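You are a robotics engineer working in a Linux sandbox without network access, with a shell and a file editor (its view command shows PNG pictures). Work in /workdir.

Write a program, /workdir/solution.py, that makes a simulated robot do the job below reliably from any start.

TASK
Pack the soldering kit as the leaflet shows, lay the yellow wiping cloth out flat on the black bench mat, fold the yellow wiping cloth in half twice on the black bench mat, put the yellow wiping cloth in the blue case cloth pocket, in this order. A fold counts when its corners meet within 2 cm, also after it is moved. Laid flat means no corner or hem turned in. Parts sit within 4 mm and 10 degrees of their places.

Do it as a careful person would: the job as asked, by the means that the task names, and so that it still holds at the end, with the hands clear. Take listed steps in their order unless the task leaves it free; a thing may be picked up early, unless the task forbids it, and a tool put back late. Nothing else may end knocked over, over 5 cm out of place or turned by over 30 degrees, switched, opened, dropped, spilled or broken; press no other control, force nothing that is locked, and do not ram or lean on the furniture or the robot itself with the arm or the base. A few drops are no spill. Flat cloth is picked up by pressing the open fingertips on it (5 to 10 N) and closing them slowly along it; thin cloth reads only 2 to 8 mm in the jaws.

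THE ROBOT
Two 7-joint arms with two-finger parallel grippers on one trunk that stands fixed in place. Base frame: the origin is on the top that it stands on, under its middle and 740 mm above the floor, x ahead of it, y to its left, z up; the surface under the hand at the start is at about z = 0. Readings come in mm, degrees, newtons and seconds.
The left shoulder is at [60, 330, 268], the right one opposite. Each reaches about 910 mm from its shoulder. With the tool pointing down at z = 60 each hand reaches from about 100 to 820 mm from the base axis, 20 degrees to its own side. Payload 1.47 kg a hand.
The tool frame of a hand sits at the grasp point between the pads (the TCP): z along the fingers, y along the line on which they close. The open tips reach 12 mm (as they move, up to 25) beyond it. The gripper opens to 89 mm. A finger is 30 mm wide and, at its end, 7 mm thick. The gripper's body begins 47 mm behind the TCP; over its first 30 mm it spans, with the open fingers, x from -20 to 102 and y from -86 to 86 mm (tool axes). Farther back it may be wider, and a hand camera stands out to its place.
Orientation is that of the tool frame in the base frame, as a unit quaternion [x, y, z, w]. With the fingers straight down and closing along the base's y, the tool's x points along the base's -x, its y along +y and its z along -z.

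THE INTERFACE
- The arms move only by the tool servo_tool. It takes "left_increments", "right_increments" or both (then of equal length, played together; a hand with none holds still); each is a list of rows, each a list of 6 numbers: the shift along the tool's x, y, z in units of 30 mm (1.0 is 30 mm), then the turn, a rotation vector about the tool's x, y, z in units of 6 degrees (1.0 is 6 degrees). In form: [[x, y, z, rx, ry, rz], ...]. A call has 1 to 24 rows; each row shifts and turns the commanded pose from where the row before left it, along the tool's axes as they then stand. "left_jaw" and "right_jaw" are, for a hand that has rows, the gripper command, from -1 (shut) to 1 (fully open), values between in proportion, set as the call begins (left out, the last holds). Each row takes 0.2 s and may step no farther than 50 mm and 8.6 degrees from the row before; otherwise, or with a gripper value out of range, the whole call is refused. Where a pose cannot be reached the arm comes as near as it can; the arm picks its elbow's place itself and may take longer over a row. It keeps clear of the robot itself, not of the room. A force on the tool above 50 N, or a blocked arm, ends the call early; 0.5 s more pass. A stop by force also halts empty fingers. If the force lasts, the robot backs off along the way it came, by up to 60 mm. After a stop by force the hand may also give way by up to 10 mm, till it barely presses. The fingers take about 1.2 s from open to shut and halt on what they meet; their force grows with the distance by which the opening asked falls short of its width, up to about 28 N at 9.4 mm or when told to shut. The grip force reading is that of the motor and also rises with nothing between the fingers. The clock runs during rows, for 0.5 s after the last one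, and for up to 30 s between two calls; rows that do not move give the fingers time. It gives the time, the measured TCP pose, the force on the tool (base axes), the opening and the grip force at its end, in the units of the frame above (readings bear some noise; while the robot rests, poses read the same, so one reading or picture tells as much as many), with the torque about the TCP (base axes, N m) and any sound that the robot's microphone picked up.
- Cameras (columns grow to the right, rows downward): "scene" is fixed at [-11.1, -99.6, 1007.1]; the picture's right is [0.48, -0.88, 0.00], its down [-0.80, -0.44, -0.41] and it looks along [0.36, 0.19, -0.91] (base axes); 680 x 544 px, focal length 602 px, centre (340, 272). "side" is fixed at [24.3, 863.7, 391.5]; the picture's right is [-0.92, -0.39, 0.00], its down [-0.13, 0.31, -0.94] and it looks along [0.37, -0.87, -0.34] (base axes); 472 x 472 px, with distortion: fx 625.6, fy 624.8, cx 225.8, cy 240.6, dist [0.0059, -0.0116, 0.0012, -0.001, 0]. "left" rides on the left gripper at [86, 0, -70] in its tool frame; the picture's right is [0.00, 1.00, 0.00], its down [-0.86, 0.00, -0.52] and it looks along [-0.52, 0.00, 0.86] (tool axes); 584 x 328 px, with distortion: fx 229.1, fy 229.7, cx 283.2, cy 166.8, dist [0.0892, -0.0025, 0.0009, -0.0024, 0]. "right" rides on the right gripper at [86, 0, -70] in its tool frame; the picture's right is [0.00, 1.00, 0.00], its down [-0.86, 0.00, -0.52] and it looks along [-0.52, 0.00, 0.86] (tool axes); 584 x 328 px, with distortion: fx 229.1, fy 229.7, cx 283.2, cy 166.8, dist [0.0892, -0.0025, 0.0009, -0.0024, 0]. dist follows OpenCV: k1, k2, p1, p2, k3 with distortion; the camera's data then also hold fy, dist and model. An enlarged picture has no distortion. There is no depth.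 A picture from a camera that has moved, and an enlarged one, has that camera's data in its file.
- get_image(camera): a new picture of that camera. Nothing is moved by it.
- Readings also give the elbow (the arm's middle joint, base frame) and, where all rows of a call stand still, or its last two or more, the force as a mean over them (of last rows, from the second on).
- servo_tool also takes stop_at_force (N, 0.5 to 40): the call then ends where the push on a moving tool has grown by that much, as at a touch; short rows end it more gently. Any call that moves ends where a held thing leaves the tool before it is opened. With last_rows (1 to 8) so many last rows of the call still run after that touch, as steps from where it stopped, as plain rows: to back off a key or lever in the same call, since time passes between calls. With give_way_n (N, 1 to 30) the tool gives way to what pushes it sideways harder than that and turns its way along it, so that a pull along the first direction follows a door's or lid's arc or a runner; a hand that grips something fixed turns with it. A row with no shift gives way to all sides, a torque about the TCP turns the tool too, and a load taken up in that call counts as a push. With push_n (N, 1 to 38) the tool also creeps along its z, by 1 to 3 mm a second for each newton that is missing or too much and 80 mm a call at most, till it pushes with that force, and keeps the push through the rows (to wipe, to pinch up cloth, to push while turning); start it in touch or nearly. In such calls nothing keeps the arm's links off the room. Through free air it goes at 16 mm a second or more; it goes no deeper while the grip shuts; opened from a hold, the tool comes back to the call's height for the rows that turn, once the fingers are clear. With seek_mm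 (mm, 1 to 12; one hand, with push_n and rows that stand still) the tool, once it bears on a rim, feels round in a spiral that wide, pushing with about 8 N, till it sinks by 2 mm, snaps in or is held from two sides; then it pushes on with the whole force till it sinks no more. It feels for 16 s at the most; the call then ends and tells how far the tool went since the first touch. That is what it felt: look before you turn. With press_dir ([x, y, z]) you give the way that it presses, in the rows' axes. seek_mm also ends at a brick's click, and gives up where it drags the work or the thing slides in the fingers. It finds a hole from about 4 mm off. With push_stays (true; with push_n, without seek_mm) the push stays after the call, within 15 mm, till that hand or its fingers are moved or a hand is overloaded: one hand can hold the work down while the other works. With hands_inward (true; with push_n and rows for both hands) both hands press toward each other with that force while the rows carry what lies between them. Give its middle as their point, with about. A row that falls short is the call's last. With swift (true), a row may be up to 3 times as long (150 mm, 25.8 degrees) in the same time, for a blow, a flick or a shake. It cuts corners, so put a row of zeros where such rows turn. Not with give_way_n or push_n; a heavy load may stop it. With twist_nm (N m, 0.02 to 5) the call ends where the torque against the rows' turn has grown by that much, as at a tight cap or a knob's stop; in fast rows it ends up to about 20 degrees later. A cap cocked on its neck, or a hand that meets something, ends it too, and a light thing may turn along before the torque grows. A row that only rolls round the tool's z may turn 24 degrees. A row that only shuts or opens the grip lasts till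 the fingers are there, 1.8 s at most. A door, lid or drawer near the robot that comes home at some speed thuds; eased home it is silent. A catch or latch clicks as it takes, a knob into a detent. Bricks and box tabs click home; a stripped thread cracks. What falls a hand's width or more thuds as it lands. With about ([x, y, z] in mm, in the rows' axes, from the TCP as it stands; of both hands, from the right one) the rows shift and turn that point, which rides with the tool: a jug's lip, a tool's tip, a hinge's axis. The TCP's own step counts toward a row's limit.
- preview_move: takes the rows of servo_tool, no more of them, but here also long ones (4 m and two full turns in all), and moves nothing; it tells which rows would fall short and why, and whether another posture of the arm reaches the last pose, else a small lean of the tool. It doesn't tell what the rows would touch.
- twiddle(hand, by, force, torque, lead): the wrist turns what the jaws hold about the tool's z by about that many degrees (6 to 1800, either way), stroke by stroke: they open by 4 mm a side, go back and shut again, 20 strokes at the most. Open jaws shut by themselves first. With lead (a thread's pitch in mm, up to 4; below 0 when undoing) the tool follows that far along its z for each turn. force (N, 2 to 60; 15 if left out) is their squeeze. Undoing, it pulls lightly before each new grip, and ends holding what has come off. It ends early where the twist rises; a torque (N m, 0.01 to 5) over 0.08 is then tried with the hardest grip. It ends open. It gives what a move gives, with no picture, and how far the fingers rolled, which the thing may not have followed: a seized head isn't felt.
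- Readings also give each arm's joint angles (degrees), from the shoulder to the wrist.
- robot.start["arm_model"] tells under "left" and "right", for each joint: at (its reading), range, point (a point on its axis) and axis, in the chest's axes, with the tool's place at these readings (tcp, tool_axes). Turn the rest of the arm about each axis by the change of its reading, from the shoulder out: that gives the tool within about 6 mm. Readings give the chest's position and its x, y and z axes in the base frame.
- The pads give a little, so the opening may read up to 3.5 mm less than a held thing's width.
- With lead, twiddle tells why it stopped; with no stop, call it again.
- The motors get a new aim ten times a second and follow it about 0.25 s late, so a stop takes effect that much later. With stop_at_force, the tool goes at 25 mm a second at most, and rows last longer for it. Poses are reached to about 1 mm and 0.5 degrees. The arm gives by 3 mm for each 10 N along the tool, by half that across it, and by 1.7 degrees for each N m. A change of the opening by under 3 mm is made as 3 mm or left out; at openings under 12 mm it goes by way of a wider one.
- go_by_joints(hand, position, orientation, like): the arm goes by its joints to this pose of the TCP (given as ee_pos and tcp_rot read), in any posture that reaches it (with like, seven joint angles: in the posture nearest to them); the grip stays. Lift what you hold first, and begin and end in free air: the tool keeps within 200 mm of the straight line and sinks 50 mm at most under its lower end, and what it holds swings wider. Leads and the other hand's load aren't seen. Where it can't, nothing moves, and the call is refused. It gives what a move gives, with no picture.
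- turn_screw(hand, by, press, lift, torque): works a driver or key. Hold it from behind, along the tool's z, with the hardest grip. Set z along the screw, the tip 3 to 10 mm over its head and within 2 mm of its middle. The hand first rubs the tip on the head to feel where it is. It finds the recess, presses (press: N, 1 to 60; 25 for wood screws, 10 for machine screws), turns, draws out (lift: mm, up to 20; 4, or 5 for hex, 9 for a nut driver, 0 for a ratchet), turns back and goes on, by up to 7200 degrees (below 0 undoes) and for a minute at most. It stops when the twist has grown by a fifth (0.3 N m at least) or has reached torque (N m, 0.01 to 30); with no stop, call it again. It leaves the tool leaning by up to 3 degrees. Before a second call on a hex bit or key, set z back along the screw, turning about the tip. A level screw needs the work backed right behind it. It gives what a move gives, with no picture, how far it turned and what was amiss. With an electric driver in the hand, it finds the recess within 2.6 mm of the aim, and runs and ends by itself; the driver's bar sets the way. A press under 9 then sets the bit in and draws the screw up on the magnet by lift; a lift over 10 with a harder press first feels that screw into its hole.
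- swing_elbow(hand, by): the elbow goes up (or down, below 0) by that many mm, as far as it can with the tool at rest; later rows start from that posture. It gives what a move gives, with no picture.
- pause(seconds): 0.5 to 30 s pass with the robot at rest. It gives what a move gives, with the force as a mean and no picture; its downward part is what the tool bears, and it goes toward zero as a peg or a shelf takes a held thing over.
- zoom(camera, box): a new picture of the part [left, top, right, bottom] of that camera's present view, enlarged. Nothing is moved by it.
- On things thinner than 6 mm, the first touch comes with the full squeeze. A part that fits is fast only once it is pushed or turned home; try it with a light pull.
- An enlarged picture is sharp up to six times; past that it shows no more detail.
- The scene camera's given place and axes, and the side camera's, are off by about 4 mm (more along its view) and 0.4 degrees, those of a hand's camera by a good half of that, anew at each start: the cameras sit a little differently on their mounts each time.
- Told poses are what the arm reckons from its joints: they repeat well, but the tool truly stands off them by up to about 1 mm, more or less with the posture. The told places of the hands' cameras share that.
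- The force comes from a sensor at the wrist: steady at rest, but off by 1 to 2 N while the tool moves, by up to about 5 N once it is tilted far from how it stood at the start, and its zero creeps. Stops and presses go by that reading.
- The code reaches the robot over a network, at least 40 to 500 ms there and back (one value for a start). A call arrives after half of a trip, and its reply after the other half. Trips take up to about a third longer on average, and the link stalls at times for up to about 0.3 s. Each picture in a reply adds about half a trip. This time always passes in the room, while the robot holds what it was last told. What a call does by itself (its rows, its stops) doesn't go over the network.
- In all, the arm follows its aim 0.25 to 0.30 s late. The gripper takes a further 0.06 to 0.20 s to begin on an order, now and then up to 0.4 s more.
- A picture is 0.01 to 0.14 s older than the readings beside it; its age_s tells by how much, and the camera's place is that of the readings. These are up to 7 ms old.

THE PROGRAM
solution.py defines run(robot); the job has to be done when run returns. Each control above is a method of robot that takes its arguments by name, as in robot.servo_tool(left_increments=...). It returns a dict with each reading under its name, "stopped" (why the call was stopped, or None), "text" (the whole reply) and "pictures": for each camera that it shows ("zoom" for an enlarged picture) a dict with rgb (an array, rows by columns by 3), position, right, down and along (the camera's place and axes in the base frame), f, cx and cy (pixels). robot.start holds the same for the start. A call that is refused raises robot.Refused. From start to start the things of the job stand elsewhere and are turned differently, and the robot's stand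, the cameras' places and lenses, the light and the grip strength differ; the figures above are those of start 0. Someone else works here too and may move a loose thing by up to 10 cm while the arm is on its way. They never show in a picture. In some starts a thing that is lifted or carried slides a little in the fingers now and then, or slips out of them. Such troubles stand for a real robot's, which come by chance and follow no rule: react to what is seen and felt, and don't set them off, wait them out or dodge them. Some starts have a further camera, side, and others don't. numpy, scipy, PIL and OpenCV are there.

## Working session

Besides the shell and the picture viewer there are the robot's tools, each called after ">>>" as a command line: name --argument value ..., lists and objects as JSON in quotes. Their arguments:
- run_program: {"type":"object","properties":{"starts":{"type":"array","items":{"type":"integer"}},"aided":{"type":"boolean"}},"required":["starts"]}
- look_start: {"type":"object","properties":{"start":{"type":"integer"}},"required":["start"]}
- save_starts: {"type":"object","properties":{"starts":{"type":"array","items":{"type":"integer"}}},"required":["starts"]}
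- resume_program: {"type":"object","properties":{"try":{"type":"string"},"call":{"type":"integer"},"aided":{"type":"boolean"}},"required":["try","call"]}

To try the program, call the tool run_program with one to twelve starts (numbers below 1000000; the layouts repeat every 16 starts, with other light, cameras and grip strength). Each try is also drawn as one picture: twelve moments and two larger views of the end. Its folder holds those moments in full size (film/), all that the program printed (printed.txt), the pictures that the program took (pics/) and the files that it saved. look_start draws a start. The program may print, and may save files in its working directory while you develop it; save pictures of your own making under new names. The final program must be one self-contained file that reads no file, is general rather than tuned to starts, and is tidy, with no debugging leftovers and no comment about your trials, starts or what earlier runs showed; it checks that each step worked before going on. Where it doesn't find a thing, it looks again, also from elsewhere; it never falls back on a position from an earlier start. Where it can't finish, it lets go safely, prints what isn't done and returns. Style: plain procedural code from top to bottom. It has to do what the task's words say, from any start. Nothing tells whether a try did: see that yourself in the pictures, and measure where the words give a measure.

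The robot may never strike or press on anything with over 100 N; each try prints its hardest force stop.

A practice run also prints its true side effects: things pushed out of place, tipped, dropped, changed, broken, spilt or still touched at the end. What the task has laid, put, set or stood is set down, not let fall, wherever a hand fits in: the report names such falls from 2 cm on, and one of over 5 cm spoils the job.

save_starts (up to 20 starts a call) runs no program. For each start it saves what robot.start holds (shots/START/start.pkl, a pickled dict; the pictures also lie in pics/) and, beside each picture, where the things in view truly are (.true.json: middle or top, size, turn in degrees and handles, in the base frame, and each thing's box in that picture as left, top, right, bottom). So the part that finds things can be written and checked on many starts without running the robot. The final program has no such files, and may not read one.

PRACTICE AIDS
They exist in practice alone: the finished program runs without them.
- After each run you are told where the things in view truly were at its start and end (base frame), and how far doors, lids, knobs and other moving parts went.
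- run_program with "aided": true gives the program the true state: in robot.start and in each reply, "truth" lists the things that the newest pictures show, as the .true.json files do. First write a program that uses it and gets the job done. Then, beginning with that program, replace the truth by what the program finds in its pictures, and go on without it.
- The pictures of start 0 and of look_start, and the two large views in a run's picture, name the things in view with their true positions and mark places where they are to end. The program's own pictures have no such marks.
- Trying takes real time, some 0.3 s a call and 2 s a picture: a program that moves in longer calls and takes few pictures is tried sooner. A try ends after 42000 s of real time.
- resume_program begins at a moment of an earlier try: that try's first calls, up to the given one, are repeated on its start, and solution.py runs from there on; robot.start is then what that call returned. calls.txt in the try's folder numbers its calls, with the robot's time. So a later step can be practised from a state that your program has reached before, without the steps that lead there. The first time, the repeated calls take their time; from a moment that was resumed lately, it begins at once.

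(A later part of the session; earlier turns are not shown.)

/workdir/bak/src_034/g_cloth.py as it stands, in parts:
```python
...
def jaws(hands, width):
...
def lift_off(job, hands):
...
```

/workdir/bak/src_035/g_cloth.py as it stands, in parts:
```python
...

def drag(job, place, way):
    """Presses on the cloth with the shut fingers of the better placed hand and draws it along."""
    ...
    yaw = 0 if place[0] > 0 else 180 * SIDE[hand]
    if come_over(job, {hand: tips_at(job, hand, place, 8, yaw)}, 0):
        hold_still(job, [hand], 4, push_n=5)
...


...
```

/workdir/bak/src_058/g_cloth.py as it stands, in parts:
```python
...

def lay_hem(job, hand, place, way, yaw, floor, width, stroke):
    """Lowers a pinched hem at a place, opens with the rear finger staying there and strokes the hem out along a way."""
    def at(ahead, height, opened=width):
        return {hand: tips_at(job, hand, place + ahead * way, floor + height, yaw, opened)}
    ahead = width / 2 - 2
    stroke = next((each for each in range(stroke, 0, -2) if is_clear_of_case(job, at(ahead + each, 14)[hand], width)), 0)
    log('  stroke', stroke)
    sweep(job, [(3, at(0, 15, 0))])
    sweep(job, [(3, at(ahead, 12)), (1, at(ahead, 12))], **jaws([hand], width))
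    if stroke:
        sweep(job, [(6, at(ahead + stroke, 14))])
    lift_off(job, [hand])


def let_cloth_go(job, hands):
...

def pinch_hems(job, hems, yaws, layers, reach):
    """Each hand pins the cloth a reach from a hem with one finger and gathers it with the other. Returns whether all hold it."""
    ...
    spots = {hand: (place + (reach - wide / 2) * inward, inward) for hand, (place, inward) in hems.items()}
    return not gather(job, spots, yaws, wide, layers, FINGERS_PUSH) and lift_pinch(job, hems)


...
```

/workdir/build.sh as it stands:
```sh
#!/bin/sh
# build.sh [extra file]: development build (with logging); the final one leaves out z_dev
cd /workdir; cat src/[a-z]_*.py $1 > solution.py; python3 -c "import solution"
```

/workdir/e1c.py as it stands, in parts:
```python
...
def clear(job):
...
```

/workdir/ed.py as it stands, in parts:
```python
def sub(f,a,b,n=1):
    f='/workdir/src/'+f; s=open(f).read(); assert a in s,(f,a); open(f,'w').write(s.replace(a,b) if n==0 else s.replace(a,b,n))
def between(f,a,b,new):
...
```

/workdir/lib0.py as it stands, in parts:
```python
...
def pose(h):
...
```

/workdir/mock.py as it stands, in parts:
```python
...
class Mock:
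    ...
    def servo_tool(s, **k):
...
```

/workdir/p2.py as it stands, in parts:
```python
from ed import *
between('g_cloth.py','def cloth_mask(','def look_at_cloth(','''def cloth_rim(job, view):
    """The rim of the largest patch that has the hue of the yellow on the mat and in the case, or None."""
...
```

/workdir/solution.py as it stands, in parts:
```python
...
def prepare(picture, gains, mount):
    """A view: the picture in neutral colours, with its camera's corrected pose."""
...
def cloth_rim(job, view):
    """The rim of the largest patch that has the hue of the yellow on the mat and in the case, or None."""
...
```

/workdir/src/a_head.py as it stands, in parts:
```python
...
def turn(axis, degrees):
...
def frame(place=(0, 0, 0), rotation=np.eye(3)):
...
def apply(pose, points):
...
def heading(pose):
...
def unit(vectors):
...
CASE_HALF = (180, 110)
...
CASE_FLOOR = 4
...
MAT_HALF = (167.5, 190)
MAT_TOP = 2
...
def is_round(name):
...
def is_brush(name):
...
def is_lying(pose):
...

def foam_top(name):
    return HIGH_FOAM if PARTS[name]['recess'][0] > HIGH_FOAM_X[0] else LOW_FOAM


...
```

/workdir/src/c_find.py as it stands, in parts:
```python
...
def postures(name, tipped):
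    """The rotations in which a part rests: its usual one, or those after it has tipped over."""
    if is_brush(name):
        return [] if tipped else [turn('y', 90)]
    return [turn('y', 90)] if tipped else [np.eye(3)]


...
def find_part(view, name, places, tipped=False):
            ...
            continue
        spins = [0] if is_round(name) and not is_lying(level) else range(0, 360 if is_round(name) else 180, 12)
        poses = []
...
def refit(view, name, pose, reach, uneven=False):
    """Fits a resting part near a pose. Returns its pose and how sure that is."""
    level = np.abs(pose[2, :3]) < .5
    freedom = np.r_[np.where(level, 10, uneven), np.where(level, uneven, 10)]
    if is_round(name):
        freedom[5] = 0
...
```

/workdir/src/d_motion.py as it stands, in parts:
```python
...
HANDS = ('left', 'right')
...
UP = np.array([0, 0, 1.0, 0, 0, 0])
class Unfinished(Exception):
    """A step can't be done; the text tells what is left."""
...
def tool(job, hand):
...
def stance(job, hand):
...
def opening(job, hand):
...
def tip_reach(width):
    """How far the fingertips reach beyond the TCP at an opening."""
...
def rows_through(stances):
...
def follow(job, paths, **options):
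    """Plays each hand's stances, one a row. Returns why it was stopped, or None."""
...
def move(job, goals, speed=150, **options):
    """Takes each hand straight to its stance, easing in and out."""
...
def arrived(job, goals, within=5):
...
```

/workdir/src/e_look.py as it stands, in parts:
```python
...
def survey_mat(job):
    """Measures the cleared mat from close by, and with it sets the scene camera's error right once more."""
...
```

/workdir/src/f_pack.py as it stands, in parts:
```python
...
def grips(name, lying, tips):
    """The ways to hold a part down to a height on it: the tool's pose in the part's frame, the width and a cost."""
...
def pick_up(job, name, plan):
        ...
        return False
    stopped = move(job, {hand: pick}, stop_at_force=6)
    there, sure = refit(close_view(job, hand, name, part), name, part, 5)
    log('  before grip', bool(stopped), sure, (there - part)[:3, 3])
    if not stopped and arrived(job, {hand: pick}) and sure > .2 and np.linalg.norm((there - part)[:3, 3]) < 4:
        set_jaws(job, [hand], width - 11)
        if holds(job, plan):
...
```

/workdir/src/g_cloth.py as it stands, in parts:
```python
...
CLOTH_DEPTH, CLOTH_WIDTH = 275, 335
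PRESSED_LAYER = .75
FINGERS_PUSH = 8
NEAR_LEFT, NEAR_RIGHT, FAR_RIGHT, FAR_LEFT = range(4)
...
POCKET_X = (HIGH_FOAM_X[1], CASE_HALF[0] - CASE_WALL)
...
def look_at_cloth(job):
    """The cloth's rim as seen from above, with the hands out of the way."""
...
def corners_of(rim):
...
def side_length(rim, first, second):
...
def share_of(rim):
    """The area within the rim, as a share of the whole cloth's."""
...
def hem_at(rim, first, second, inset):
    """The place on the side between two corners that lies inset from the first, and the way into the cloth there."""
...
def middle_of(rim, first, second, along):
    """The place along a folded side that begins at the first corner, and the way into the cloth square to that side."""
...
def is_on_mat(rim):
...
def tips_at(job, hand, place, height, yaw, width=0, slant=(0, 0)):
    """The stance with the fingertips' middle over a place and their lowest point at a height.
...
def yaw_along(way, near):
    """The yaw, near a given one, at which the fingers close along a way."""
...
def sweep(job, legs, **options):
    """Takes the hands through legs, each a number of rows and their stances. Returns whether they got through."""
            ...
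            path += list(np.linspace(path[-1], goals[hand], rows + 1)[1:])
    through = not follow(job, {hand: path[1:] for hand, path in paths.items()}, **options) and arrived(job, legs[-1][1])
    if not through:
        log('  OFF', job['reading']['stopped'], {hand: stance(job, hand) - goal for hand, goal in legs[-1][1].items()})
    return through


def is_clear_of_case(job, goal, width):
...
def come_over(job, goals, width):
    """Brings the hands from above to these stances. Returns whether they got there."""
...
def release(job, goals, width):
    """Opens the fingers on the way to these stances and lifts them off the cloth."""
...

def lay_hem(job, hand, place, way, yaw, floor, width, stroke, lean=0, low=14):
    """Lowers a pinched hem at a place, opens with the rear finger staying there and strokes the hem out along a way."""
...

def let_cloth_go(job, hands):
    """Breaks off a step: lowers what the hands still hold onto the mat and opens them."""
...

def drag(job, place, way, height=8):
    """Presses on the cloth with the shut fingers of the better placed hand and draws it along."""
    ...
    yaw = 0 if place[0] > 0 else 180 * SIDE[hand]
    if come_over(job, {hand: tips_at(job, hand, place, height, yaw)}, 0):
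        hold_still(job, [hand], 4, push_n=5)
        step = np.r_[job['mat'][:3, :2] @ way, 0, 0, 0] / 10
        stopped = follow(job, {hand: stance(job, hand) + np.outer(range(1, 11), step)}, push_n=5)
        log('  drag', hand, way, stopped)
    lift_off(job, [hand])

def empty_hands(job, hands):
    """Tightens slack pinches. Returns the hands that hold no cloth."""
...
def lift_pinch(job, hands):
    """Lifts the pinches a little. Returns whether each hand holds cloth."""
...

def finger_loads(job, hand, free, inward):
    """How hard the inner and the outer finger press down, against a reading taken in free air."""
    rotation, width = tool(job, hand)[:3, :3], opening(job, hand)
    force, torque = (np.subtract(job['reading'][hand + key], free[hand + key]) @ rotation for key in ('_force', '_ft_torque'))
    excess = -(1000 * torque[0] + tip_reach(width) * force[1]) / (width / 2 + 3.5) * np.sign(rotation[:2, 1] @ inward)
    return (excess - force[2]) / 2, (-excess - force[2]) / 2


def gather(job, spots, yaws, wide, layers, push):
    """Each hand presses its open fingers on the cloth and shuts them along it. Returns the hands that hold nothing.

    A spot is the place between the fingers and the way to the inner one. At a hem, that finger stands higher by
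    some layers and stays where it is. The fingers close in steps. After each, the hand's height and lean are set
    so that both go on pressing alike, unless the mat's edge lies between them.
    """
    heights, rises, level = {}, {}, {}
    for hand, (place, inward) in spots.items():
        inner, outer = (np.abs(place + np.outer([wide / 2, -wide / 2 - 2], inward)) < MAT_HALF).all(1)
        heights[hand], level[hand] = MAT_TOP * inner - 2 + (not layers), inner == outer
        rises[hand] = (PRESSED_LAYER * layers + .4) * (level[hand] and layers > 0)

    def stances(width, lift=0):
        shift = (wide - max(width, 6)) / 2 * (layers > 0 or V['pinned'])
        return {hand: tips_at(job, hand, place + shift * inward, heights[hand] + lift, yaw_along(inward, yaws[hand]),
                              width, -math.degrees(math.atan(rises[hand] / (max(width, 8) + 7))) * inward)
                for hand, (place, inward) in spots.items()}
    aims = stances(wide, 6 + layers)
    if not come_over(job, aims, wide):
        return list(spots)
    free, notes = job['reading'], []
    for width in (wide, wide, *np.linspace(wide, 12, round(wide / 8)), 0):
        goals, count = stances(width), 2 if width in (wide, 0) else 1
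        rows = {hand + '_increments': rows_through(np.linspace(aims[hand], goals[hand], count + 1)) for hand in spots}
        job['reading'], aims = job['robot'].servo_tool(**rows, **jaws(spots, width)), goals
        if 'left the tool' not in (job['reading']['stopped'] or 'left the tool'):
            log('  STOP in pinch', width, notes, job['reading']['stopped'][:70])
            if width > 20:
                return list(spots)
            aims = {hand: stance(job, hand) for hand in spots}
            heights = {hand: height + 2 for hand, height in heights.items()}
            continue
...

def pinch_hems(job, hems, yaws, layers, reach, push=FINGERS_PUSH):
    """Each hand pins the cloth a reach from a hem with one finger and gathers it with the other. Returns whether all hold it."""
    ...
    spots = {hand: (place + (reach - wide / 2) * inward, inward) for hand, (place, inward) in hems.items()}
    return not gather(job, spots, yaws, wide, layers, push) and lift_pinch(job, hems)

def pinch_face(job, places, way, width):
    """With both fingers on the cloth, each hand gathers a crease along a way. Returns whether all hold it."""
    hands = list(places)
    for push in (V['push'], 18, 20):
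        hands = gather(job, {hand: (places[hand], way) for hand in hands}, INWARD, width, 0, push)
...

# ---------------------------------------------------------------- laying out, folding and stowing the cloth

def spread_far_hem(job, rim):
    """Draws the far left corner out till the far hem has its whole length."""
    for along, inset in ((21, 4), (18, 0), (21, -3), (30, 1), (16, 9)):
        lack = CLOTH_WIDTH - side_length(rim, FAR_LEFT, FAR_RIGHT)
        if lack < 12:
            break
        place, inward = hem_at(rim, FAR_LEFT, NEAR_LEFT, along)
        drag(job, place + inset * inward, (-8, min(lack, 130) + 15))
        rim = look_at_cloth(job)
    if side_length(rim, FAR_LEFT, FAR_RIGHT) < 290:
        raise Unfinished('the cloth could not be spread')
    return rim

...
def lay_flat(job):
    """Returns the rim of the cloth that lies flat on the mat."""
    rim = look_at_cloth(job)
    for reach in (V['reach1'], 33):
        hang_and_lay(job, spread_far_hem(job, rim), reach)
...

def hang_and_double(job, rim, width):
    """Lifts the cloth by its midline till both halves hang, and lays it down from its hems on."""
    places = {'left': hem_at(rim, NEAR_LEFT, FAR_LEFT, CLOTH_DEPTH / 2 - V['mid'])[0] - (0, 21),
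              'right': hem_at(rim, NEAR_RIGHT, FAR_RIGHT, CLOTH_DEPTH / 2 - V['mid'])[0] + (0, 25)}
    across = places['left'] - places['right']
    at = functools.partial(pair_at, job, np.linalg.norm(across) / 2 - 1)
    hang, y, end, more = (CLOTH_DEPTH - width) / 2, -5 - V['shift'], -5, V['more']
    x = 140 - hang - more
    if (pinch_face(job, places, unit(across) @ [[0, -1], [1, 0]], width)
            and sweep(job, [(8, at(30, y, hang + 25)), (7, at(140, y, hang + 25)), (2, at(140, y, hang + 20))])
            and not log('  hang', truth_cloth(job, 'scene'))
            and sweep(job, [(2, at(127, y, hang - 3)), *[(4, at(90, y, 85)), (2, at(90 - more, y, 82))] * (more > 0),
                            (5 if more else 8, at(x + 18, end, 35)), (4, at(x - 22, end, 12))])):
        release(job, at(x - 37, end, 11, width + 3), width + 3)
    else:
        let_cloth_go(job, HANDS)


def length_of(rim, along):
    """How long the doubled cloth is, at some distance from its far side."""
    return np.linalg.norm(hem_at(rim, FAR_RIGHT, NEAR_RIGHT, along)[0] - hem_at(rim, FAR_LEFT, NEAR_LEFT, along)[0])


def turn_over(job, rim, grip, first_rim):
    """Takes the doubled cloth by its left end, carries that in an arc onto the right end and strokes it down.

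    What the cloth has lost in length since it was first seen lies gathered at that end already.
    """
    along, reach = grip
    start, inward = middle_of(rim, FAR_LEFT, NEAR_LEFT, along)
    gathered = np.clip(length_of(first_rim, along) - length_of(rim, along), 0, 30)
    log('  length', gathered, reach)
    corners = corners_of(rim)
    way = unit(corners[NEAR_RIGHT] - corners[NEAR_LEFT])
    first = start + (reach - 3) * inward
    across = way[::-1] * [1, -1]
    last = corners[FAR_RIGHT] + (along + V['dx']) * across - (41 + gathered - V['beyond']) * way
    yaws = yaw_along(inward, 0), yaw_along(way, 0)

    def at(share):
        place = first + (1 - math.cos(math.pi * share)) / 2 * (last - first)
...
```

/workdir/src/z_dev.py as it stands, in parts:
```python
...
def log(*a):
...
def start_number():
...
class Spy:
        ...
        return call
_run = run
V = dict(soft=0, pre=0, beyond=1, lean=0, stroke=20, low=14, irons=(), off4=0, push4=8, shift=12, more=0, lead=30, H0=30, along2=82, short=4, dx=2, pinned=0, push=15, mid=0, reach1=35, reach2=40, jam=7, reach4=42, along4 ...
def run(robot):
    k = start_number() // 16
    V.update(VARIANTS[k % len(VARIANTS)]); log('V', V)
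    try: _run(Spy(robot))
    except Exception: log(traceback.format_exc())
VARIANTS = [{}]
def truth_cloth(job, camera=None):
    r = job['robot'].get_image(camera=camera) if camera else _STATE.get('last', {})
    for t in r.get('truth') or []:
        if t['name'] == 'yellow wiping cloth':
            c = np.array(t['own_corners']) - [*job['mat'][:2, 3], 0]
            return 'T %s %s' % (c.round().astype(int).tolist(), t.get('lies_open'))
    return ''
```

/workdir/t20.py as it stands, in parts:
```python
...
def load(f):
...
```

```bash
cd /workdir; for s in 4413 4315 4232; do echo == $s; sed -n '/PACKED/,$p' runs/060_start$s/log.txt | cut -d']' -f2- | cut -c1-260 | sed -n '1,45p' | grep -v "corners\|shut"; done
```

```text
== 4413
 PACKED
 mat [325.1  -0. ] [324.8  -0.3] 0.25 0.45 0.76
 cloth [[-114, -138], [-126, -319], [143, -352], [157, -120]] 0.633 T [[-117, -139, 3], [-129, -319, 1], [143, -352, 1], [154, -119, 3]] 0.64
   drag right (-8, np.float64(117.57797006307686)) None
 cloth [[-96, -114], [-110, -319], [163, -345], [150, -9]] 0.801 T [[-95, -140, 3], [-113, -319, 1], [162, -346, 1], [146, -7, 4]] 0.82
   loads 42:4/1 41:3/0 42:5/2 41:2/5 42:6/2 41:4/4 34:9/-1 34:7/1 27:9/-1 24:1/5 20:8/-1 17:5/4 10:8/-1 12:4/3 3:11/-4 4:5/7 [0.  1.2]
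   pinched 0 [(2.4, 20.5), (2.4, 18.2)]
   rewinding left [54.2, -59.9, -51.0, 108.2, -46.2, 111.3, -148.2]
   rewinding right [48.2, -53.7, -52.4, 108.9, -41.6, 106.0, -153.0]
 cloth [[-134, 164], [-134, -159], [142, -173], [142, 165]] 0.982 T [[-137, 164, 4], [-136, -159, 3], [142, -170, 3], [139, 165, 4]] 0.98
     face left [  9.9 139.6] T [[-99, 179, 4], [-118, -157, 3], [132, -172, 3], [130, 165, 3]] 0.89
     face right [   7.6 -147.8] T [[-99, 179, 4], [-118, -157, 3], [132, -172, 3], [130, 165, 3]] 0.89
   loads 42:4/3 41:2/4 42:4/7 42:5/4 43:5/9 42:6/7 34:10/3 32:6/8 27:2/11 28:7/7 20:10/2 19:9/7 12:11/2 13:8/2 3:13/1 4:13/8 [-0.7 -0.3]
   pinched 0 [(2.4, 11.6), (2.4, 14.3)]
   hang T [[139, 166, 32], [139, -163, 9], [145, -177, 12], [154, 156, 21]] 0.11
 cloth [[-5, 166], [-13, -177], [122, -173], [122, 162]] 0.516 T [[106, 175, 3], [118, -160, 3], [120, -172, 3], [118, 164, 3]] 0.54
 FOLDED [343.1 136.1 335.  128.1]
   length 0.0 40
   ironing 0:-4/5 0:-1/4 13:1/4 22:3/3 31:3/2 42:5/1 -0.37 -0.26
   pre T [[106, 175, 3], [118, -160, 3], [120, -172, 3], [121, 164, 3]] 0.54
   loads 47:1/2 47:3/3 47:3/3 39:2/3 32:6/2 26:2/4 19:5/2 12:3/5 3:9/1 [1.9]
   pinched 0 [(3.2, 28.1)]
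   up T [[93, 156, 6], [119, -160, 3], [120, -170, 3], [101, 161, 11]] 0.5
   held [  63.4 -131.6] T [[92, -109, 14], [119, -160, 3], [121, -171, 3], [107, -164, 34]] 0.26
   stroke 20
   laid T [[100, -163, 27], [119, -160, 3], [121, -171, 3], [120, -173, 13]] 0.27
   ironing 0:2/4 0:3/5 13:1/3 22:5/2 31:4/2 43:6/0 3.15 0.4
   i22 T [[106, -172, 16], [119, -160, 3], [121, -171, 3], [120, -173, 13]] 0.27
 cloth [[-8, -17], [-10, -176], [126, -176], [140, -10]] 0.256 T [[106, -172, 16], [119, -160, 3], [121, -171, 3], [120, -173, 13]] 0.27
 FOLDED [159.  137.  166.6 149.2]
   loads 58:2/3 58:3/4 58:3/5 50:4/4 43:4/3 34:4/4 27:4/5 19:5/1 14:6/3 10:8/3 [3.]
   pinched 0 [(6.7, 18.0)]
   lifted T [[105, -135, 15], [115, -133, 3], [119, -134, 5], [118, -136, 12]] 0.2
   in T [[157, 250, 18], [160, 249, 5], [164, 249, 6], [165, 248, 12]] 0.2
   stroke 10
 cloth [[43, 407], [34, 244], [170, 248], [180, 411]] 0.242 T [[157, 249, 18], [159, 247, 5], [164, 248, 6], [164, 247, 12]] 0.24
 STOWED
 DONE
== 4315
 PACKED
   OFF None [ 278.4 -256.2  366.8    0.1   -0.1   -0.1] [ 279.5 -268.7  368.7    0.     0.     0. ]
   rewinding left [59.6, -66.7, -48.9, 108.0, -50.6, 116.8, -143.8]
 mat [ 321.6 -198.7] [ 321.7 -198.7] 0.2 0.45 0.77
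 cloth [[-147, -148], [-154, -326], [117, -353], [125, -121]] 0.631 T [[-147, -149, 3], [-155, -328, 1], [119, -355, 1], [124, -121, 4]] 0.64
   drag right (-8, np.float64(117.86210994324946)) None
   rewinding right [48.6, -54.5, -52.2, 109.0, -41.7, 106.7, -152.5]
 cloth [[-125, -132], [-136, -317], [136, -345], [115, -9]] 0.782 T [[-125, -149, 3], [-136, -318, 1], [139, -346, 1], [114, -9, 4]] 0.8
   loads 41:1/3 42:5/0 41:2/3 42:3/4 42:6/-0 42:2/4 34:4/2 34:5/3 26:2/4 25:3/3 19:-2/9 19:3/5 11:5/2 11:1/6 4:8/1 2:10/-0 [1.4 1.5]
   pinched 0 [(2.4, 16.4), (2.4, 22.7)]
 cloth [[-137, 162], [-136, -156], [136, -171], [139, 165]] 0.961 T [[-138, 160, 5], [-136, -156, 3], [139, -169, 4], [138, 164, 6]] 0.96
   drag left [  0.1 -27. ] None
 cloth [[-141, 154], [-134, -181], [137, -173], [133, 161]] 0.985 T [[-142, 152, 9], [-134, -181, 3], [141, -170, 3], [133, 161, 3]] 0.98
     face left [ -6.9 132.1] T [[-130, 156, 5], [-117, -181, 3], [132, -176, 3], [114, 161, 3]] 0.91
     face right [   5.6 -157. ] T [[-130, 156, 5], [-117, -181, 3], [132, -176, 3], [114, 161, 3]] 0.91
   loads 41:6/0 42:2/7 42:4/6 42:6/7 42:3/9 43:6/6 35:7/2 34:4/5 27:9/5 29:12/5 19:3/13 18:7/10 12:4/10 12:8/15 2:11/9 2:9/-3 [ 0.6 -0. ]
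   pinched 0 [(2.4, 22.7), (2.4, 23.0)]
   hang T [[127, 153, 12], [136, -177, 10], [141, -185, 13], [143, 151, 13]] 0.1
 cloth [[-13, 161], [-10, -176], [124, -172], [120, 167]] 0.504 T [[119, 167, 3], [117, -170, 3], [126, -172, 3], [120, 165, 5]] 0.51
 FOLDED [337.  135.1 339.  134.1]
   length 0.0 40
   ironing 0:4/-4 0:2/2 12:2/3 22:4/3 31:4/3 42:6/1 1.03 0.29
   pre T [[119, 167, 3], [117, -170, 3], [126, -172, 3], [121, 165, 4]] 0.51
   loads 47:3/0 47:3/2 48:5/3 40:3/3 32:4/4 24:3/4 18:3/3 12:2/6 6:9/1 [2.4]
   pinched 0 [(4.1, 23.1)]
   up T [[102, 151, 19], [117, -170, 3], [131, -164, 5], [102, 162, 25]] 0.47
   held [  64.1 -132.5] T [[108, -114, 28], [117, -170, 3], [131, -164, 5], [112, -109, 33]] 0.26
   stroke 20
   laid T [[109, -169, 22], [117, -170, 3], [131, -164, 3], [114, -185, 19]] 0.26
   ironing 0:-4/10 0:0/7 13:4/3 22:4/1 31:6/0 43:6/0 3.28 1.07
   i22 T [[115, -174, 13], [117, -170, 3], [134, -164, 3], [117, -186, 9]] 0.27
 cloth [[-4, -8], [-7, -174], [119, -186], [141, -13]] 0.258 T [[115, -174, 13], [117, -170, 3], [134, -164, 3], [117, -186, 9]] 0.27
 FOLDED [166.  127.6 174.4 146.1]
   loads 58:3/1 58:3/2 58:3/4 50:3/5 43:3/5 33:4/2 26:4/3 19:0/8 13:3/5 10:6/6 [3.4]
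   pinched 0 [(8.2, 18.0)]
   lifted T [[115, -139, 14], [116, -140, 3], [131, -134, 3], [115, -151, 10]] 0.21
   in T [[169, 247, 18], [162, 244, 5], [177, 249, 5], [164, 233, 11]] 0.21
   stroke 10
 cloth [[37, 403], [37, 243], [166, 235], [184, 406]] 0.246 T [[169, 246, 19], [162, 243, 5], [177, 249, 5], [164, 233, 11]] 0.26
 STOWED
== 4232
 PACKED
 mat [321.2 100.2] [321.5 100.7] 0.09 0.65 0.8
 cloth [[-193, -157], [-199, -339], [71, -359], [73, -125]] 0.635 T [[-194, -158, 1], [-199, -341, 1], [74, -360, 1], [73, -125, 3]] 0.63
   drag right (-8, np.float64(115.99145314753994)) None
   rewinding right [51.1, -58.2, -51.0, 109.1, -44.4, 109.4, -149.9]
 cloth [[-184, -152], [-198, -337], [73, -362], [70, -65]] 0.716 T [[-188, -164, 1], [-198, -338, 1], [76, -363, 1], [69, -65, 4]] 0.73
   drag left (-8, np.float64(52.98484887130758)) None
 cloth [[-175, -147], [-185, -328], [87, -356], [62, -21]] 0.770 T [[-176, -163, 3], [-186, -330, 1], [89, -357, 1], [61, -21, 4]] 0.78
   loads 41:2/-0 41:6/-1 42:5/-0 41:2/3 42:2/5 41:4/3 34:5/2 34:3/3 27:3/5 26:4/5 18:5/2 16:5/0 10:7/-0 11:3/5 3:20/-10 4:11/-3 [1.5 1.7]
   pinched 0 [(2.4, 28.3), (2.4, 27.4)]
 cloth [[-137, 164], [-134, -161], [138, -170], [139, 164]] 0.983 T [[-137, 162, 7], [-134, -161, 3], [140, -169, 3], [138, 163, 3]] 0.97
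     face left [  2.3 140.4] T [[-118, 171, 8], [-113, -165, 3], [135, -172, 3], [122, 166, 3]] 0.91
     face right [  10.3 -146.7] T [[-118, 171, 8], [-113, -165, 3], [135, -172, 3], [122, 167, 3]] 0.91
   loads 42:1/4 41:3/2 42:5/7 42:2/9 42:4/8 42:7/6 34:12/6 34:7/2 26:5/5 26:2/15 23:8/7 17:12/-2 11:11/10 12:15/-2 3:-5/16 3:17/-7 [-0.1 -0.8]
   pinched 0 [(2.4, 23.1), (2.4, 21.5)]
   hang T [[120, 153, 15], [135, -172, 12], [141, -185, 13], [137, 149, 16]] 0.12
 cloth [[-15, 161], [-10, -173], [123, -173], [116, 170]] 0.501 T [[116, 169, 3], [120, -167, 3], [124, -174, 3], [114, 164, 5]] 0.52
 FOLDED [334.  134.  343.1 132.3]
   length 0.0 40
   loads 47:2/0 48:3/3 48:3/3 40:4/1 32:5/2 26:1/4 16:6/2 11:6/2 6:8/1 [2.2]
   pinched 0 [(6.1, 21.3)]
   up T [[109, 153, 4], [120, -167, 3], [125, -171, 3], [105, 155, 9]] 0.48
   held [  75.9 -133.7] T [[109, -112, 13], [120, -167, 3], [126, -172, 3], [107, -112, 16]] 0.26
   stroke 20
   laid T [[115, -168, 26], [120, -167, 3], [126, -172, 3], [115, -176, 16]] 0.26
   ironing 0:6/-2 0:13/-8 13:3/2 22:3/2 31:3/4 43:6/1 1.62 0.22
   i27 T [[122, -173, 11], [120, -167, 3], [127, -172, 4], [118, -177, 9]] 0.25
 cloth [[1, -10], [-7, -174], [125, -173], [141, -12]] 0.247 T [[122, -173, 11], [120, -167, 3], [127, -172, 4], [118, -177, 9]] 0.25
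 FOLDED [164.2 133.  161.8 140. ]
   loads 58:1/2 58:1/4 58:2/6 50:5/3 41:5/3 33:4/4 26:5/1 18:3/5 12:1/6 8:7/3 [3.4]
   pinched 0 [(6.5, 19.5)]
   lifted T [[126, -137, 11], [123, -137, 3], [130, -135, 3], [121, -140, 10]] 0.2
   in T [[177, 248, 14], [170, 248, 5], [176, 249, 5], [169, 243, 10]] 0.2
   stroke 10
 cloth [[41, 399], [43, 241], [181, 252], [180, 413]] 0.237 T [[177, 247, 14], [170, 247, 5], [176, 248, 5], [169, 242, 10]] 0.25
 STOWED
 DONE
```

```bash
cd /workdir; cat ed.py; cp -r src bak/src_060b; cat > /tmp/p1.py <<'E'
import sys; sys.path.insert(0,'/workdir')
from ed import *
G='g_cloth.py'
between(G,'def lay_hem(','def let_cloth_go(','''def lay_hem(job, hand, place, way, yaw, floor, width, stroke):
    """Lowers a pinched hem at a place, opens with the rear finger staying there and strokes the hem out along a way."""
    def at(ahead, height, opened=width):
        return {hand: tips_at(job, hand, place + ahead * way, floor + height, yaw, opened)}
    ahead = width / 2 - 2
    stroke = next((each for each in range(stroke, 0, -2) if is_clear_of_case(job, at(ahead + each, 14)[hand], width)), 0)
    sweep(job, [(3, at(0, 15, 0))])
    sweep(job, [(3, at(ahead, 12)), (1, at(ahead, 12))], **jaws([hand], width))
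    if stroke:
        sweep(job, [(6, at(ahead + stroke, 14))])
    lift_off(job, [hand])


''')
between(G,'def finger_loads(','def pinch_hems(','''def finger_loads(job, hand, free, inward):
    """How hard the inner and the outer finger press down, against a reading taken in free air."""
    rotation, width = tool(job, hand)[:3, :3], opening(job, hand)
    force, torque = (np.subtract(job['reading'][hand + key], free[hand + key]) @ rotation for key in ('_force', '_ft_torque'))
    excess = -(1000 * torque[0] + tip_reach(width) * force[1]) / (width / 2 + 3.5) * np.sign(rotation[:2, 1] @ inward)
    return (excess - force[2]) / 2, (-excess - force[2]) / 2


def slant_for(rise, width):
    """The lean that sets one fingertip higher than the other by a rise."""
    return math.degrees(math.atan(rise / (max(width, 8) + 7)))


def press_on(job, aims, goals, width, count):
    """Takes pressing hands from one aim to the next as the fingers go to an opening. Returns whether no force stopped them."""
    rows = {hand + '_increments': rows_through(np.linspace(aims[hand], goals[hand], count + 1)) for hand in goals}
    job['reading'] = job['robot'].servo_tool(**rows, **jaws(goals, width))
    return not job['reading']['stopped'] or 'left the tool' in job['reading']['stopped']


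def iron(job, hand, pin, way):
    """Pins the cloth with one finger and strokes it out along a way with the other, by opening the hand."""
    height, rise = MAT_TOP + 2, 0

    def at(width, lift=0):
        return {hand: tips_at(job, hand, pin + width / 2 * way, height + lift, yaw_along(way, 0), width,
                              slant_for(rise, width) * way)}
    aims = at(0, 12)
    if come_over(job, aims, 0):
        free = job['reading']
        for width in (0, 0, 13, 22, 31, 42):
            last, aims = aims, at(width)
            if not press_on(job, last, aims, width, 1 if width else 2):
                break
            inner, outer = finger_loads(job, hand, free, -way)
            height += .25 * np.clip(inner + outer - (FINGERS_PUSH - 1), -8, 8)
            rise += .1 * np.clip(inner - outer - 1, -8, 8) * (width > 0)
    move(job, {hand: stance(job, hand) + 60 * UP})


def gather(job, spots, yaws, wide, layers, push):
    """Each hand presses its open fingers on the cloth and shuts them along it. Returns the hands that hold nothing.

    A spot is the place between the fingers and the way to the inner one. At a hem, that finger stands higher by
    some layers and stays where it is. The fingers close in steps. After each, the hand's height and lean are set
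    so that both go on pressing alike, unless the mat's edge lies between them.
    """
    heights, rises, level = {}, {}, {}
    for hand, (place, inward) in spots.items():
        inner, outer = (np.abs(place + np.outer([wide / 2, -wide / 2 - 2], inward)) < MAT_HALF).all(1)
        heights[hand], level[hand] = MAT_TOP * inner - 2 + (not layers), inner == outer
        rises[hand] = (PRESSED_LAYER * layers + .4) * (level[hand] and layers > 0)

    def stances(width, lift=0):
        offset = (wide - max(width, 6)) / 2 * (layers > 0)
        return {hand: tips_at(job, hand, place + offset * inward, heights[hand] + lift, yaw_along(inward, yaws[hand]),
                              width, -slant_for(rises[hand], width) * inward)
                for hand, (place, inward) in spots.items()}
    aims = stances(wide, 6 + layers)
    if not come_over(job, aims, wide):
        return list(spots)
    free = job['reading']
    for width in (wide, wide, *np.linspace(wide, 12, round(wide / 8)), 0):
        last, aims = aims, stances(width)
        if press_on(job, last, aims, width, 2 if width in (wide, 0) else 1):
            for hand, (_, inward) in spots.items():
                inner, outer = finger_loads(job, hand, free, inward)
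                heights[hand] += .25 * np.clip(inner + outer - push, -8, 8)
                rises[hand] += .1 * np.clip(inner - outer, -8, 8) * (width > 20 and level[hand])
        elif width > 20:
            return list(spots)
        else:
            aims = {hand: stance(job, hand) for hand in spots}
            heights = {hand: height + 2 for hand, height in heights.items()}
    return empty_hands(job, spots)


''')
sub(G,"def pinch_hems(job, hems, yaws, layers, reach, push=FINGERS_PUSH):","def pinch_hems(job, hems, yaws, layers, reach):")
sub(G,"wide, layers, push) and lift_pinch(job, hems)","wide, layers, FINGERS_PUSH) and lift_pinch(job, hems)")
sub(G,"(V['push'], 18, 20)","(15, 18, 20)")
sub(G,"(V['reach1'], 33)","(35, 33, 37)")
sub(G,"""        stopped = follow(job, {hand: stance(job, hand) + np.outer(range(1, 11), step)}, push_n=5)
        log('  drag', hand, way, stopped)
""","""        follow(job, {hand: stance(job, hand) + np.outer(range(1, 11), step)}, push_n=5)
        log('  drag', hand, way, job['reading']['stopped'])
""")
sub(G,"""    through = not follow(job, {hand: path[1:] for hand, path in paths.items()}, **options) and arrived(job, legs[-1][1])
    if not through:
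        log('  OFF', job['reading']['stopped'], {hand: stance(job, hand) - goal for hand, goal in legs[-1][1].items()})
    return through
""","""    return not follow(job, {hand: path[1:] for hand, path in paths.items()}, **options) and arrived(job, legs[-1][1])
""")
sub(G,"def drag(job, place, way, height=8):","def drag(job, place, way):")
sub(G,"tips_at(job, hand, place, height, yaw)}, 0):","tips_at(job, hand, place, 8, yaw)}, 0):")
s=open('/workdir/src/'+G).read()
s=s[:s.index('def hang_and_double(')]+'''def hang_and_double(job, rim, width):
    """Lifts the cloth by its midline till both halves hang, and lays it down from its hems on."""
    places = {'left': hem_at(rim, NEAR_LEFT, FAR_LEFT, CLOTH_DEPTH / 2)[0] - (0, 21),
              'right': hem_at(rim, NEAR_RIGHT, FAR_RIGHT, CLOTH_DEPTH / 2)[0] + (0, 25)}
    across = places['left'] - places['right']
    at = functools.partial(pair_at, job, np.linalg.norm(across) / 2 - 1)
    hang, y, end = (CLOTH_DEPTH - width) / 2, -17, -5
    x = 140 - hang
    if (pinch_face(job, places, unit(across) @ [[0, -1], [1, 0]], width)
            and sweep(job, [(8, at(30, y, hang + 25)), (7, at(140, y, hang + 25)), (2, at(140, y, hang + 20))])
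            and sweep(job, [(2, at(127, y, hang - 3)), (8, at(x + 18, end, 35)), (4, at(x - 22, end, 12))])):
        release(job, at(x - 37, end, 11, width + 3), width + 3)
    else:
        let_cloth_go(job, HANDS)


def length_of(rim, along):
    """How long the doubled cloth is, at some distance from its far side."""
    return np.linalg.norm(hem_at(rim, FAR_RIGHT, NEAR_RIGHT, along)[0] - hem_at(rim, FAR_LEFT, NEAR_LEFT, along)[0])


def turn_over(job, rim, grip, first_rim):
    """Takes the doubled cloth by its left end, carries that in an arc onto the right end and irons it down.

    What the cloth has lost in length since it was first seen lies gathered at that end already. A pinch that is
    too thin or too thick for two even layers is laid back.
    """
    along, reach = grip
    start, inward = middle_of(rim, FAR_LEFT, NEAR_LEFT, along)
    gathered = np.clip(length_of(first_rim, along) - length_of(rim, along), 0, 30)
    log('  length', gathered, reach)
    corners = corners_of(rim)
    way = unit(corners[NEAR_RIGHT] - corners[NEAR_LEFT])
    across = way[::-1] * [1, -1]
    first = start + (reach - 3) * inward
    last = corners[FAR_RIGHT] + (along + 2) * across - (HEM_LEAD + gathered) * way
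    yaws = yaw_along(inward, 0), yaw_along(way, 0)

    def at(share):
        place = first + (1 - math.cos(math.pi * share)) / 2 * (last - first)
        height = 17 + 90 * abs(math.sin(math.pi * share)) ** 1.3
        return {'right': tips_at(job, 'right', place, height, np.interp(share, (0, 1), yaws))}
    if not pinch_hems(job, {'right': (start, inward)}, {'right': 0}, 2, reach):
        let_cloth_go(job, ['right'])
    elif not 2.7 < opening(job, 'right') < 7:
        lay_hem(job, 'right', first - 4 * inward, -inward, yaws[0], MAT_TOP, reach + 6, 0)
    elif sweep(job, [(1, at(step / 20)) for step in range(1, 21)]):
        lay_hem(job, 'right', last, way, yaws[1], MAT_TOP, min(42, reach + 4), 20)
        for lane in (along, 17):
            iron(job, 'right', last + (lane + 3 - along) * across + 5 * way, way)
        lift_off(job, ['right'])
    else:
        let_cloth_go(job, ['right'])


def is_folded(rim, size):
    """Whether the cloth keeps within the rectangle that it makes when its corners meet, give or take the slack."""
    sides = sorted(cv2.minAreaRect(rim.astype(np.float32))[1])
    log('FOLDED', np.array(sides))
    return (np.abs(np.subtract(sides, size)) < FOLD_SLACK).all()


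def fold(job, rim, act, grips, size):
    """Has the cloth folded in half to a size, with one of these grips. Returns its new rim."""
    before = share_of(rim)
    for grip in grips:
        act(job, rim, grip)
        rim = look_at_cloth(job)
        if share_of(rim) < .8 * before:
            break
    if not is_folded(rim, size):
        raise Unfinished('the cloth is not folded corner on corner')
    return rim


def pocket_frame(job):
    """The middle of the case's pocket, in the mat's frame."""
    return np.linalg.inv(job['mat']) @ job['case'] @ frame((np.mean(POCKET_X), 0, 0))


def draw_into_pocket(job, rim, reach):
    """Takes the folded cloth by its last fold and draws it over the case's wall into the pocket."""
    place, inward = middle_of(rim, NEAR_LEFT, FAR_LEFT, side_length(rim, NEAR_LEFT, FAR_LEFT) / 2)
    first, pocket = place + (reach - 3) * inward, pocket_frame(job)

    def at(x, y, height):
        return {'left': tips_at(job, 'left', apply(pocket, (x, y, 0))[:2], height, 180 + heading(pocket))}
    x, y, _ = apply(np.linalg.inv(pocket), np.r_[first, 0])
    lane, end = 2, 76 - reach
    if not pinch_hems(job, {'left': (place, inward)}, {'left': 180}, 4, reach):
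        let_cloth_go(job, ['left'])
    elif not 2.9 < opening(job, 'left') < 14:
        lay_hem(job, 'left', first - 4 * inward, -inward, yaw_along(inward, 180), MAT_TOP, reach + 6, 0)
    elif (sweep(job, [(3, at(x, y + 30, 30))])
          and sweep(job, [(5, at(lane + 12, y + 120, 30)), (4, at(lane + 6, -160, 62)), (4, at(lane + 6, -100, 62)),
                          (7, at(lane, end - 32, 62)), (4, at(lane, end, 26))])):
        lay_hem(job, 'left', apply(pocket, (lane, end, 0))[:2], pocket[:2, 1], 180 + heading(pocket), CASE_FLOOR, reach + 2, 10)
    else:
        let_cloth_go(job, ['left'])


def is_in_pocket(job, rim):
    local = apply(np.linalg.inv(pocket_frame(job)), np.c_[rim, np.zeros(len(rim))])
    return (np.abs(local[:, :2]) < [np.ptp(POCKET_X) / 2 + 16, CASE_HALF[1] + 12]).all()


def stow(job, rim):
    for reach in STOW_REACHES:
        draw_into_pocket(job, rim, reach)
        rim = look_at_cloth(job)
        if not is_on_mat(rim):
            break
    if not is_in_pocket(job, rim):
        raise Unfinished('the cloth is not in the pocket')
    if not is_folded(rim, FOLDED_TWICE):
        raise Unfinished('the cloth is in the pocket, but its corners have come apart')


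def fold_and_stow(job):
    survey_mat(job)
    rim = fold(job, lay_flat(job), hang_and_double, MIDLINE_GRIPS, FOLDED_ONCE)
    stow(job, fold(job, rim, functools.partial(turn_over, first_rim=rim), END_GRIPS, FOLDED_TWICE))
'''
open('/workdir/src/'+G,'w').write(s)
sub(G,'''# ---------------------------------------------------------------- laying out, folding and stowing the cloth

''','''# ---------------------------------------------------------------- laying out, folding and stowing the cloth

# The pinches to try in turn: the opening on the midline for the first fold, the distance from the far side and the
# reach for the second, and the reach for stowing.
MIDLINE_GRIPS = (41, 45, 38)
END_GRIPS = ((64, 40), (64, 38), (64, 38), (56, 36))
STOW_REACHES = (66, 50, 66)
# How far beyond the fingers a pinched end comes to lie, once it is ironed out.
HEM_LEAD = 43
FOLDED_ONCE, FOLDED_TWICE = (CLOTH_DEPTH / 2, CLOTH_WIDTH), (CLOTH_DEPTH / 2, CLOTH_WIDTH / 2)
FOLD_SLACK = 24


''')
E
python3 /tmp/p1.py; grep -n "V\[" src/*.py | grep -v z_dev; cat t70.py | head -30; cat mock.py | head -60
```

```text
def sub(f,a,b,n=1):
    f='/workdir/src/'+f; s=open(f).read(); assert a in s,(f,a); open(f,'w').write(s.replace(a,b) if n==0 else s.replace(a,b,n))
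def between(f,a,b,new):
    f='/workdir/src/'+f; s=open(f).read(); i=s.index(a); j=s.index(b,i) if b else len(s); open(f,'w').write(s[:i]+new+s[j:])
# last scene zooms of runs: t70.py RUN index(-1 last) starts
import sys,glob,os,json,cv2,numpy as np
run,idx=sys.argv[1],int(sys.argv[2]); ims=[]
for s in sys.argv[3:]:
    d='runs/%s_start%s'%(run,s)
    pics=sorted(glob.glob(d+'/pics/*.png'),key=lambda f:int(os.path.basename(f).split('_')[0]))
    z=[b for a,b in zip(pics,pics[1:]) if a.endswith('scene.png') and b.endswith('zoom.png')]
    im=cv2.imread(z[idx]); im=cv2.resize(im,(480,384),interpolation=cv2.INTER_AREA); cv2.putText(im,s,(3,14),0,.5,(255,255,255),1); ims.append(im)
while len(ims)%3: ims.append(0*ims[0])
cv2.imwrite('v/m.png',np.vstack([np.hstack(ims[i:i+3]) for i in range(0,len(ims),3)]))
"""Dry run of solution.py against a kinematic stand-in (start pictures only)."""
import pickle, sys, os, json, glob, numpy as np
from scipy.spatial.transform import Rotation as R
class Mock:
    class Refused(Exception): pass
    def __init__(s, n):
        s.start = pickle.load(open('/workdir/shots/%d/start.pkl' % n, 'rb'))
        d = json.load(open(glob.glob('/workdir/shots/%d/pics/*scene*.true.json' % n)[0]))
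        s.start['truth'] = d if isinstance(d, list) else d['things']
        s.r = dict(s.start); s.r['stopped'] = None
    def reply(s, **k): return {**s.r, 'text': '', **k}
    def servo_tool(s, **k):
        lens = {len(k[h + '_increments']) for h in ('left', 'right') if h + '_increments' in k}
        assert len(lens) == 1 and 1 <= max(lens) <= 24, lens
        for h in ('left', 'right'):
            p, q = np.array(s.r[h + '_ee_pos'], float), R.from_quat(s.r[h + '_tcp_rot'])
            for row in k.get(h + '_increments', []):
                row = np.array(row)
                if np.linalg.norm(row[:3]) * 30 > 50 or np.linalg.norm(row[3:]) * 6 > 8.6: raise s.Refused('row too long %s' % row)
                p = p + q.apply(row[:3] * 30); q = q * R.from_rotvec(row[3:] * 6, degrees=True)
            s.r[h + '_ee_pos'], s.r[h + '_tcp_rot'] = p.tolist(), q.as_quat().tolist()
            if h + '_jaw' in k:
                w = (k[h + '_jaw'] + 1) * 44.5
                s.r[h + '_opening'] = w + 11 if 21.9 < s.r[h + '_opening'] - w < 25.1 and w > 5 else max(w, 3.0)
        s.r['time'] += .5 + .2 * max(lens)
        return s.reply()
    def get_image(s, camera): return s.reply()
    def zoom(s, camera, box): return s.reply(pictures={'zoom': s.start['pictures'][camera]})
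    def pause(s, seconds): return s.reply()
    def preview_move(s, **k): return s.reply()
    def go_by_joints(s, **k): return s.reply()
for n in map(int, sys.argv[1:]):
    d = '/tmp/mock/x_start%d' % n; os.makedirs(d, exist_ok=True); os.chdir(d)
    for f in glob.glob('*.txt'): os.remove(f)
    g = {}; exec(compile(open('/workdir/solution.py').read(), 'solution.py', 'exec'), g)
    rims = pickle.load(open('/workdir/v/rims.pkl', 'rb')); look = g['look_at_cloth']
    last = [None]
    def fake(job):
        look(job)
        if sys._getframe(1).f_code.co_name in ('stiffen_corner', 'smooth_out') or not rims: return last[0]
        last[0] = rims.pop(0); return last[0]
    g['look_at_cloth'] = fake
    for f, r in (('is_packed', True),): g[f] = lambda *a, f=g[f], r=r: (f(*a), r)[1]
    g['track_case'] = lambda job, *a, f=g['track_case']: (f(job, *a), job['case'])[1]
    take = g['take']; g['take'] = lambda job, c, a=None: (take(job, c, a), take(job, 'scene'))[1]
    g['calibrate'] = lambda *a: None
    m = Mock(n % 16); g['run'](m); print(n, 'ok, sim', round(m.r['time']))
```

```bash
cd /workdir; cat > /tmp/p2.py <<'E'
import sys; sys.path.insert(0,'/workdir')
from ed import *
between('z_dev.py','_run = run','def truth_cloth','''_run = run
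def run(robot):
    v = VARIANTS[start_number() // 16 % len(VARIANTS)]
    globals().update(v); log('V', v)
    try: _run(Spy(robot))
    except Exception: log(traceback.format_exc())
VARIANTS = [{}]
_notes = []
def _wrap(name):
    def deco(new):
        old = globals()[name]
        globals()[name] = lambda *a, **k: new(old, *a, **k)
    return deco
def _flush(tag):
    log(tag, ' '.join(_notes)); _notes.clear()
@_wrap('finger_loads')
def _(old, job, hand, *a):
    r = old(job, hand, *a); _notes.append('%.0f:%.0f/%.0f' % (opening(job, hand), *r)); return r
@_wrap('press_on')
def _(old, job, aims, goals, width, count):
    r = old(job, aims, goals, width, count)
    if not r: log('  STOP in pinch', width, job['reading']['stopped'][:70])
    return r
@_wrap('gather')
def _(old, job, *a):
    r = old(job, *a); _flush('  loads'); return r
@_wrap('iron')
def _(old, job, *a):
    old(job, *a); _flush('  ironing'); log('  ironed', truth_cloth(job, 'right'))
@_wrap('lift_pinch')
def _(old, job, hands):
    r = old(job, hands); log('  up', truth_cloth(job, list(hands)[0])); return r
@_wrap('lay_hem')
def _(old, job, hand, place, *a):
    log('  held', place, truth_cloth(job, hand)); old(job, hand, place, *a); log('  laid', truth_cloth(job, hand))
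@_wrap('sweep')
def _(old, job, legs, **k):
    r = old(job, legs, **k)
    if not r: log('  OFF', job['reading']['stopped'], {hand: stance(job, hand) - goal for hand, goal in legs[-1][1].items()})
    if legs[0][0] == 8: log('  hang', truth_cloth(job, 'scene'))
    return r
''')
# packing: leaning parts, and a finger that lands just short of its place
sub('a_head.py','''def foam_top(name):''','''def is_leaning(pose):
    return .5 <= abs(pose[2, 2]) < .985


def foam_top(name):''')
sub('c_find.py','''    """The rotations in which a part rests: its usual one, or those after it has tipped over."""
    if is_brush(name):
        return [] if tipped else [turn('y', 90)]
    return [turn('y', 90)] if tipped else [np.eye(3)]
''','''    """The rotations in which a part rests: its usual one, or those after it has fallen."""
    if is_brush(name):
        return [] if tipped else [turn('y', 90)]
    if not tipped:
        return [np.eye(3)]
    return [turn('y', 90), turn('y', 20)] if is_round(name) else [turn('y', 90)]
''')
sub('c_find.py',"spins = [0] if is_round(name) and not is_lying(level) else","spins = [0] if is_round(name) and not (tipped or is_brush(name)) else")
sub('c_find.py','''    level = np.abs(pose[2, :3]) < .5
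    freedom = np.r_[np.where(level, 10, uneven), np.where(level, uneven, 10)]
''','''    level, slack = np.abs(pose[2, :3]) < .5, 5 if is_leaning(pose) else uneven
    freedom = np.r_[np.where(level, 10, slack), np.where(level, slack, 10)]
''')
sub('f_pack.py','''    stopped = move(job, {hand: pick}, stop_at_force=6)
''','''    stopped = move(job, {hand: pick}, stop_at_force=6)
    if stopped and stance(job, hand)[2] < pick[2] + 7:
        pick[2] = stance(job, hand)[2] + 1.5
        stopped = move(job, {hand: pick})
''')
E
python3 /tmp/p2.py; cat > /tmp/e.py <<'E'
VARIANTS = [{}]
E
./build.sh /tmp/e.py; cat > f17.py <<'E'
# rectangle sizes of the rims in a run's last scene zooms
import sys,glob,os,json,pickle,cv2,numpy as np
from PIL import Image
import solution as S
S.log=lambda *a:None
def pic(p):
    d=json.load(open(p[:-4]+'.json')); d['rgb']=np.array(Image.open(p).convert('RGB')); return d
for run in sys.argv[1:]:
  for d in sorted(glob.glob('runs/%s_start*'%run)):
    if not os.path.exists(d+'/job.pkl'): continue
    job=pickle.load(open(d+'/job.pkl','rb'))
    pics=sorted(glob.glob(d+'/pics/*.png'),key=lambda f:int(os.path.basename(f).split('_')[0]))
    z=[b for a,b in zip(pics,pics[1:]) if a.endswith('scene.png') and b.endswith('zoom.png')]
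    out=[]
    for p in z[-4:]:
        r=S.cloth_rim(job,S.prepare(pic(p),job['gains']['scene'],job['mounts']['scene']))
        out.append('%3.0f x %3.0f'%tuple(sorted(cv2.minAreaRect(r.astype(np.float32))[1])) if r is not None else '-')
    print(d[-4:],' | '.join(out))
E
python3 f17.py 059 060
```

```text
4032 148 x 345 | 147 x 343 | 152 x 171 | 144 x 173
4049 283 x 341 | 148 x 345 | 153 x 171 | 144 x 165
4066 283 x 340 | 148 x 344 | 144 x 173 | 149 x 168
4083 281 x 341 | 154 x 345 | 151 x 173 | 159 x 173
4100 278 x 342 | 149 x 343 | 151 x 168 | 157 x 173
4117 281 x 343 | 149 x 344 | 149 x 174 | 144 x 169
4134 280 x 340 | 151 x 345 | 143 x 174 | 143 x 178
4151 286 x 344 | 149 x 348 | 147 x 171 | 152 x 168
4169 280 x 343 | 149 x 344 | 150 x 173 | 147 x 170
4186 279 x 341 | 151 x 344 | 154 x 174 | 148 x 170
4203 282 x 340 | 151 x 347 | 150 x 171 | 151 x 171
4221 149 x 341 | 145 x 342 | 153 x 207 | 156 x 187
4232 283 x 339 | 150 x 343 | 149 x 170 | 145 x 174
4252 281 x 341 | 148 x 354 | 147 x 173 | 151 x 163
4287 286 x 342 | 148 x 342 | 149 x 168 | 142 x 171
4291 279 x 339 | 150 x 345 | 150 x 172 | 143 x 168
4315 280 x 341 | 150 x 343 | 152 x 179 | 150 x 174
4320 148 x 346 | 145 x 340 | 150 x 174 | 146 x 171
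4341 283 x 341 | 148 x 344 | 150 x 171 | 149 x 159
4354 282 x 337 | 150 x 344 | 151 x 169 | 153 x 159
4374 282 x 338 | 150 x 345 | 151 x 169 | 153 x 172
4413 280 x 341 | 148 x 354 | 153 x 171 | 153 x 169
```

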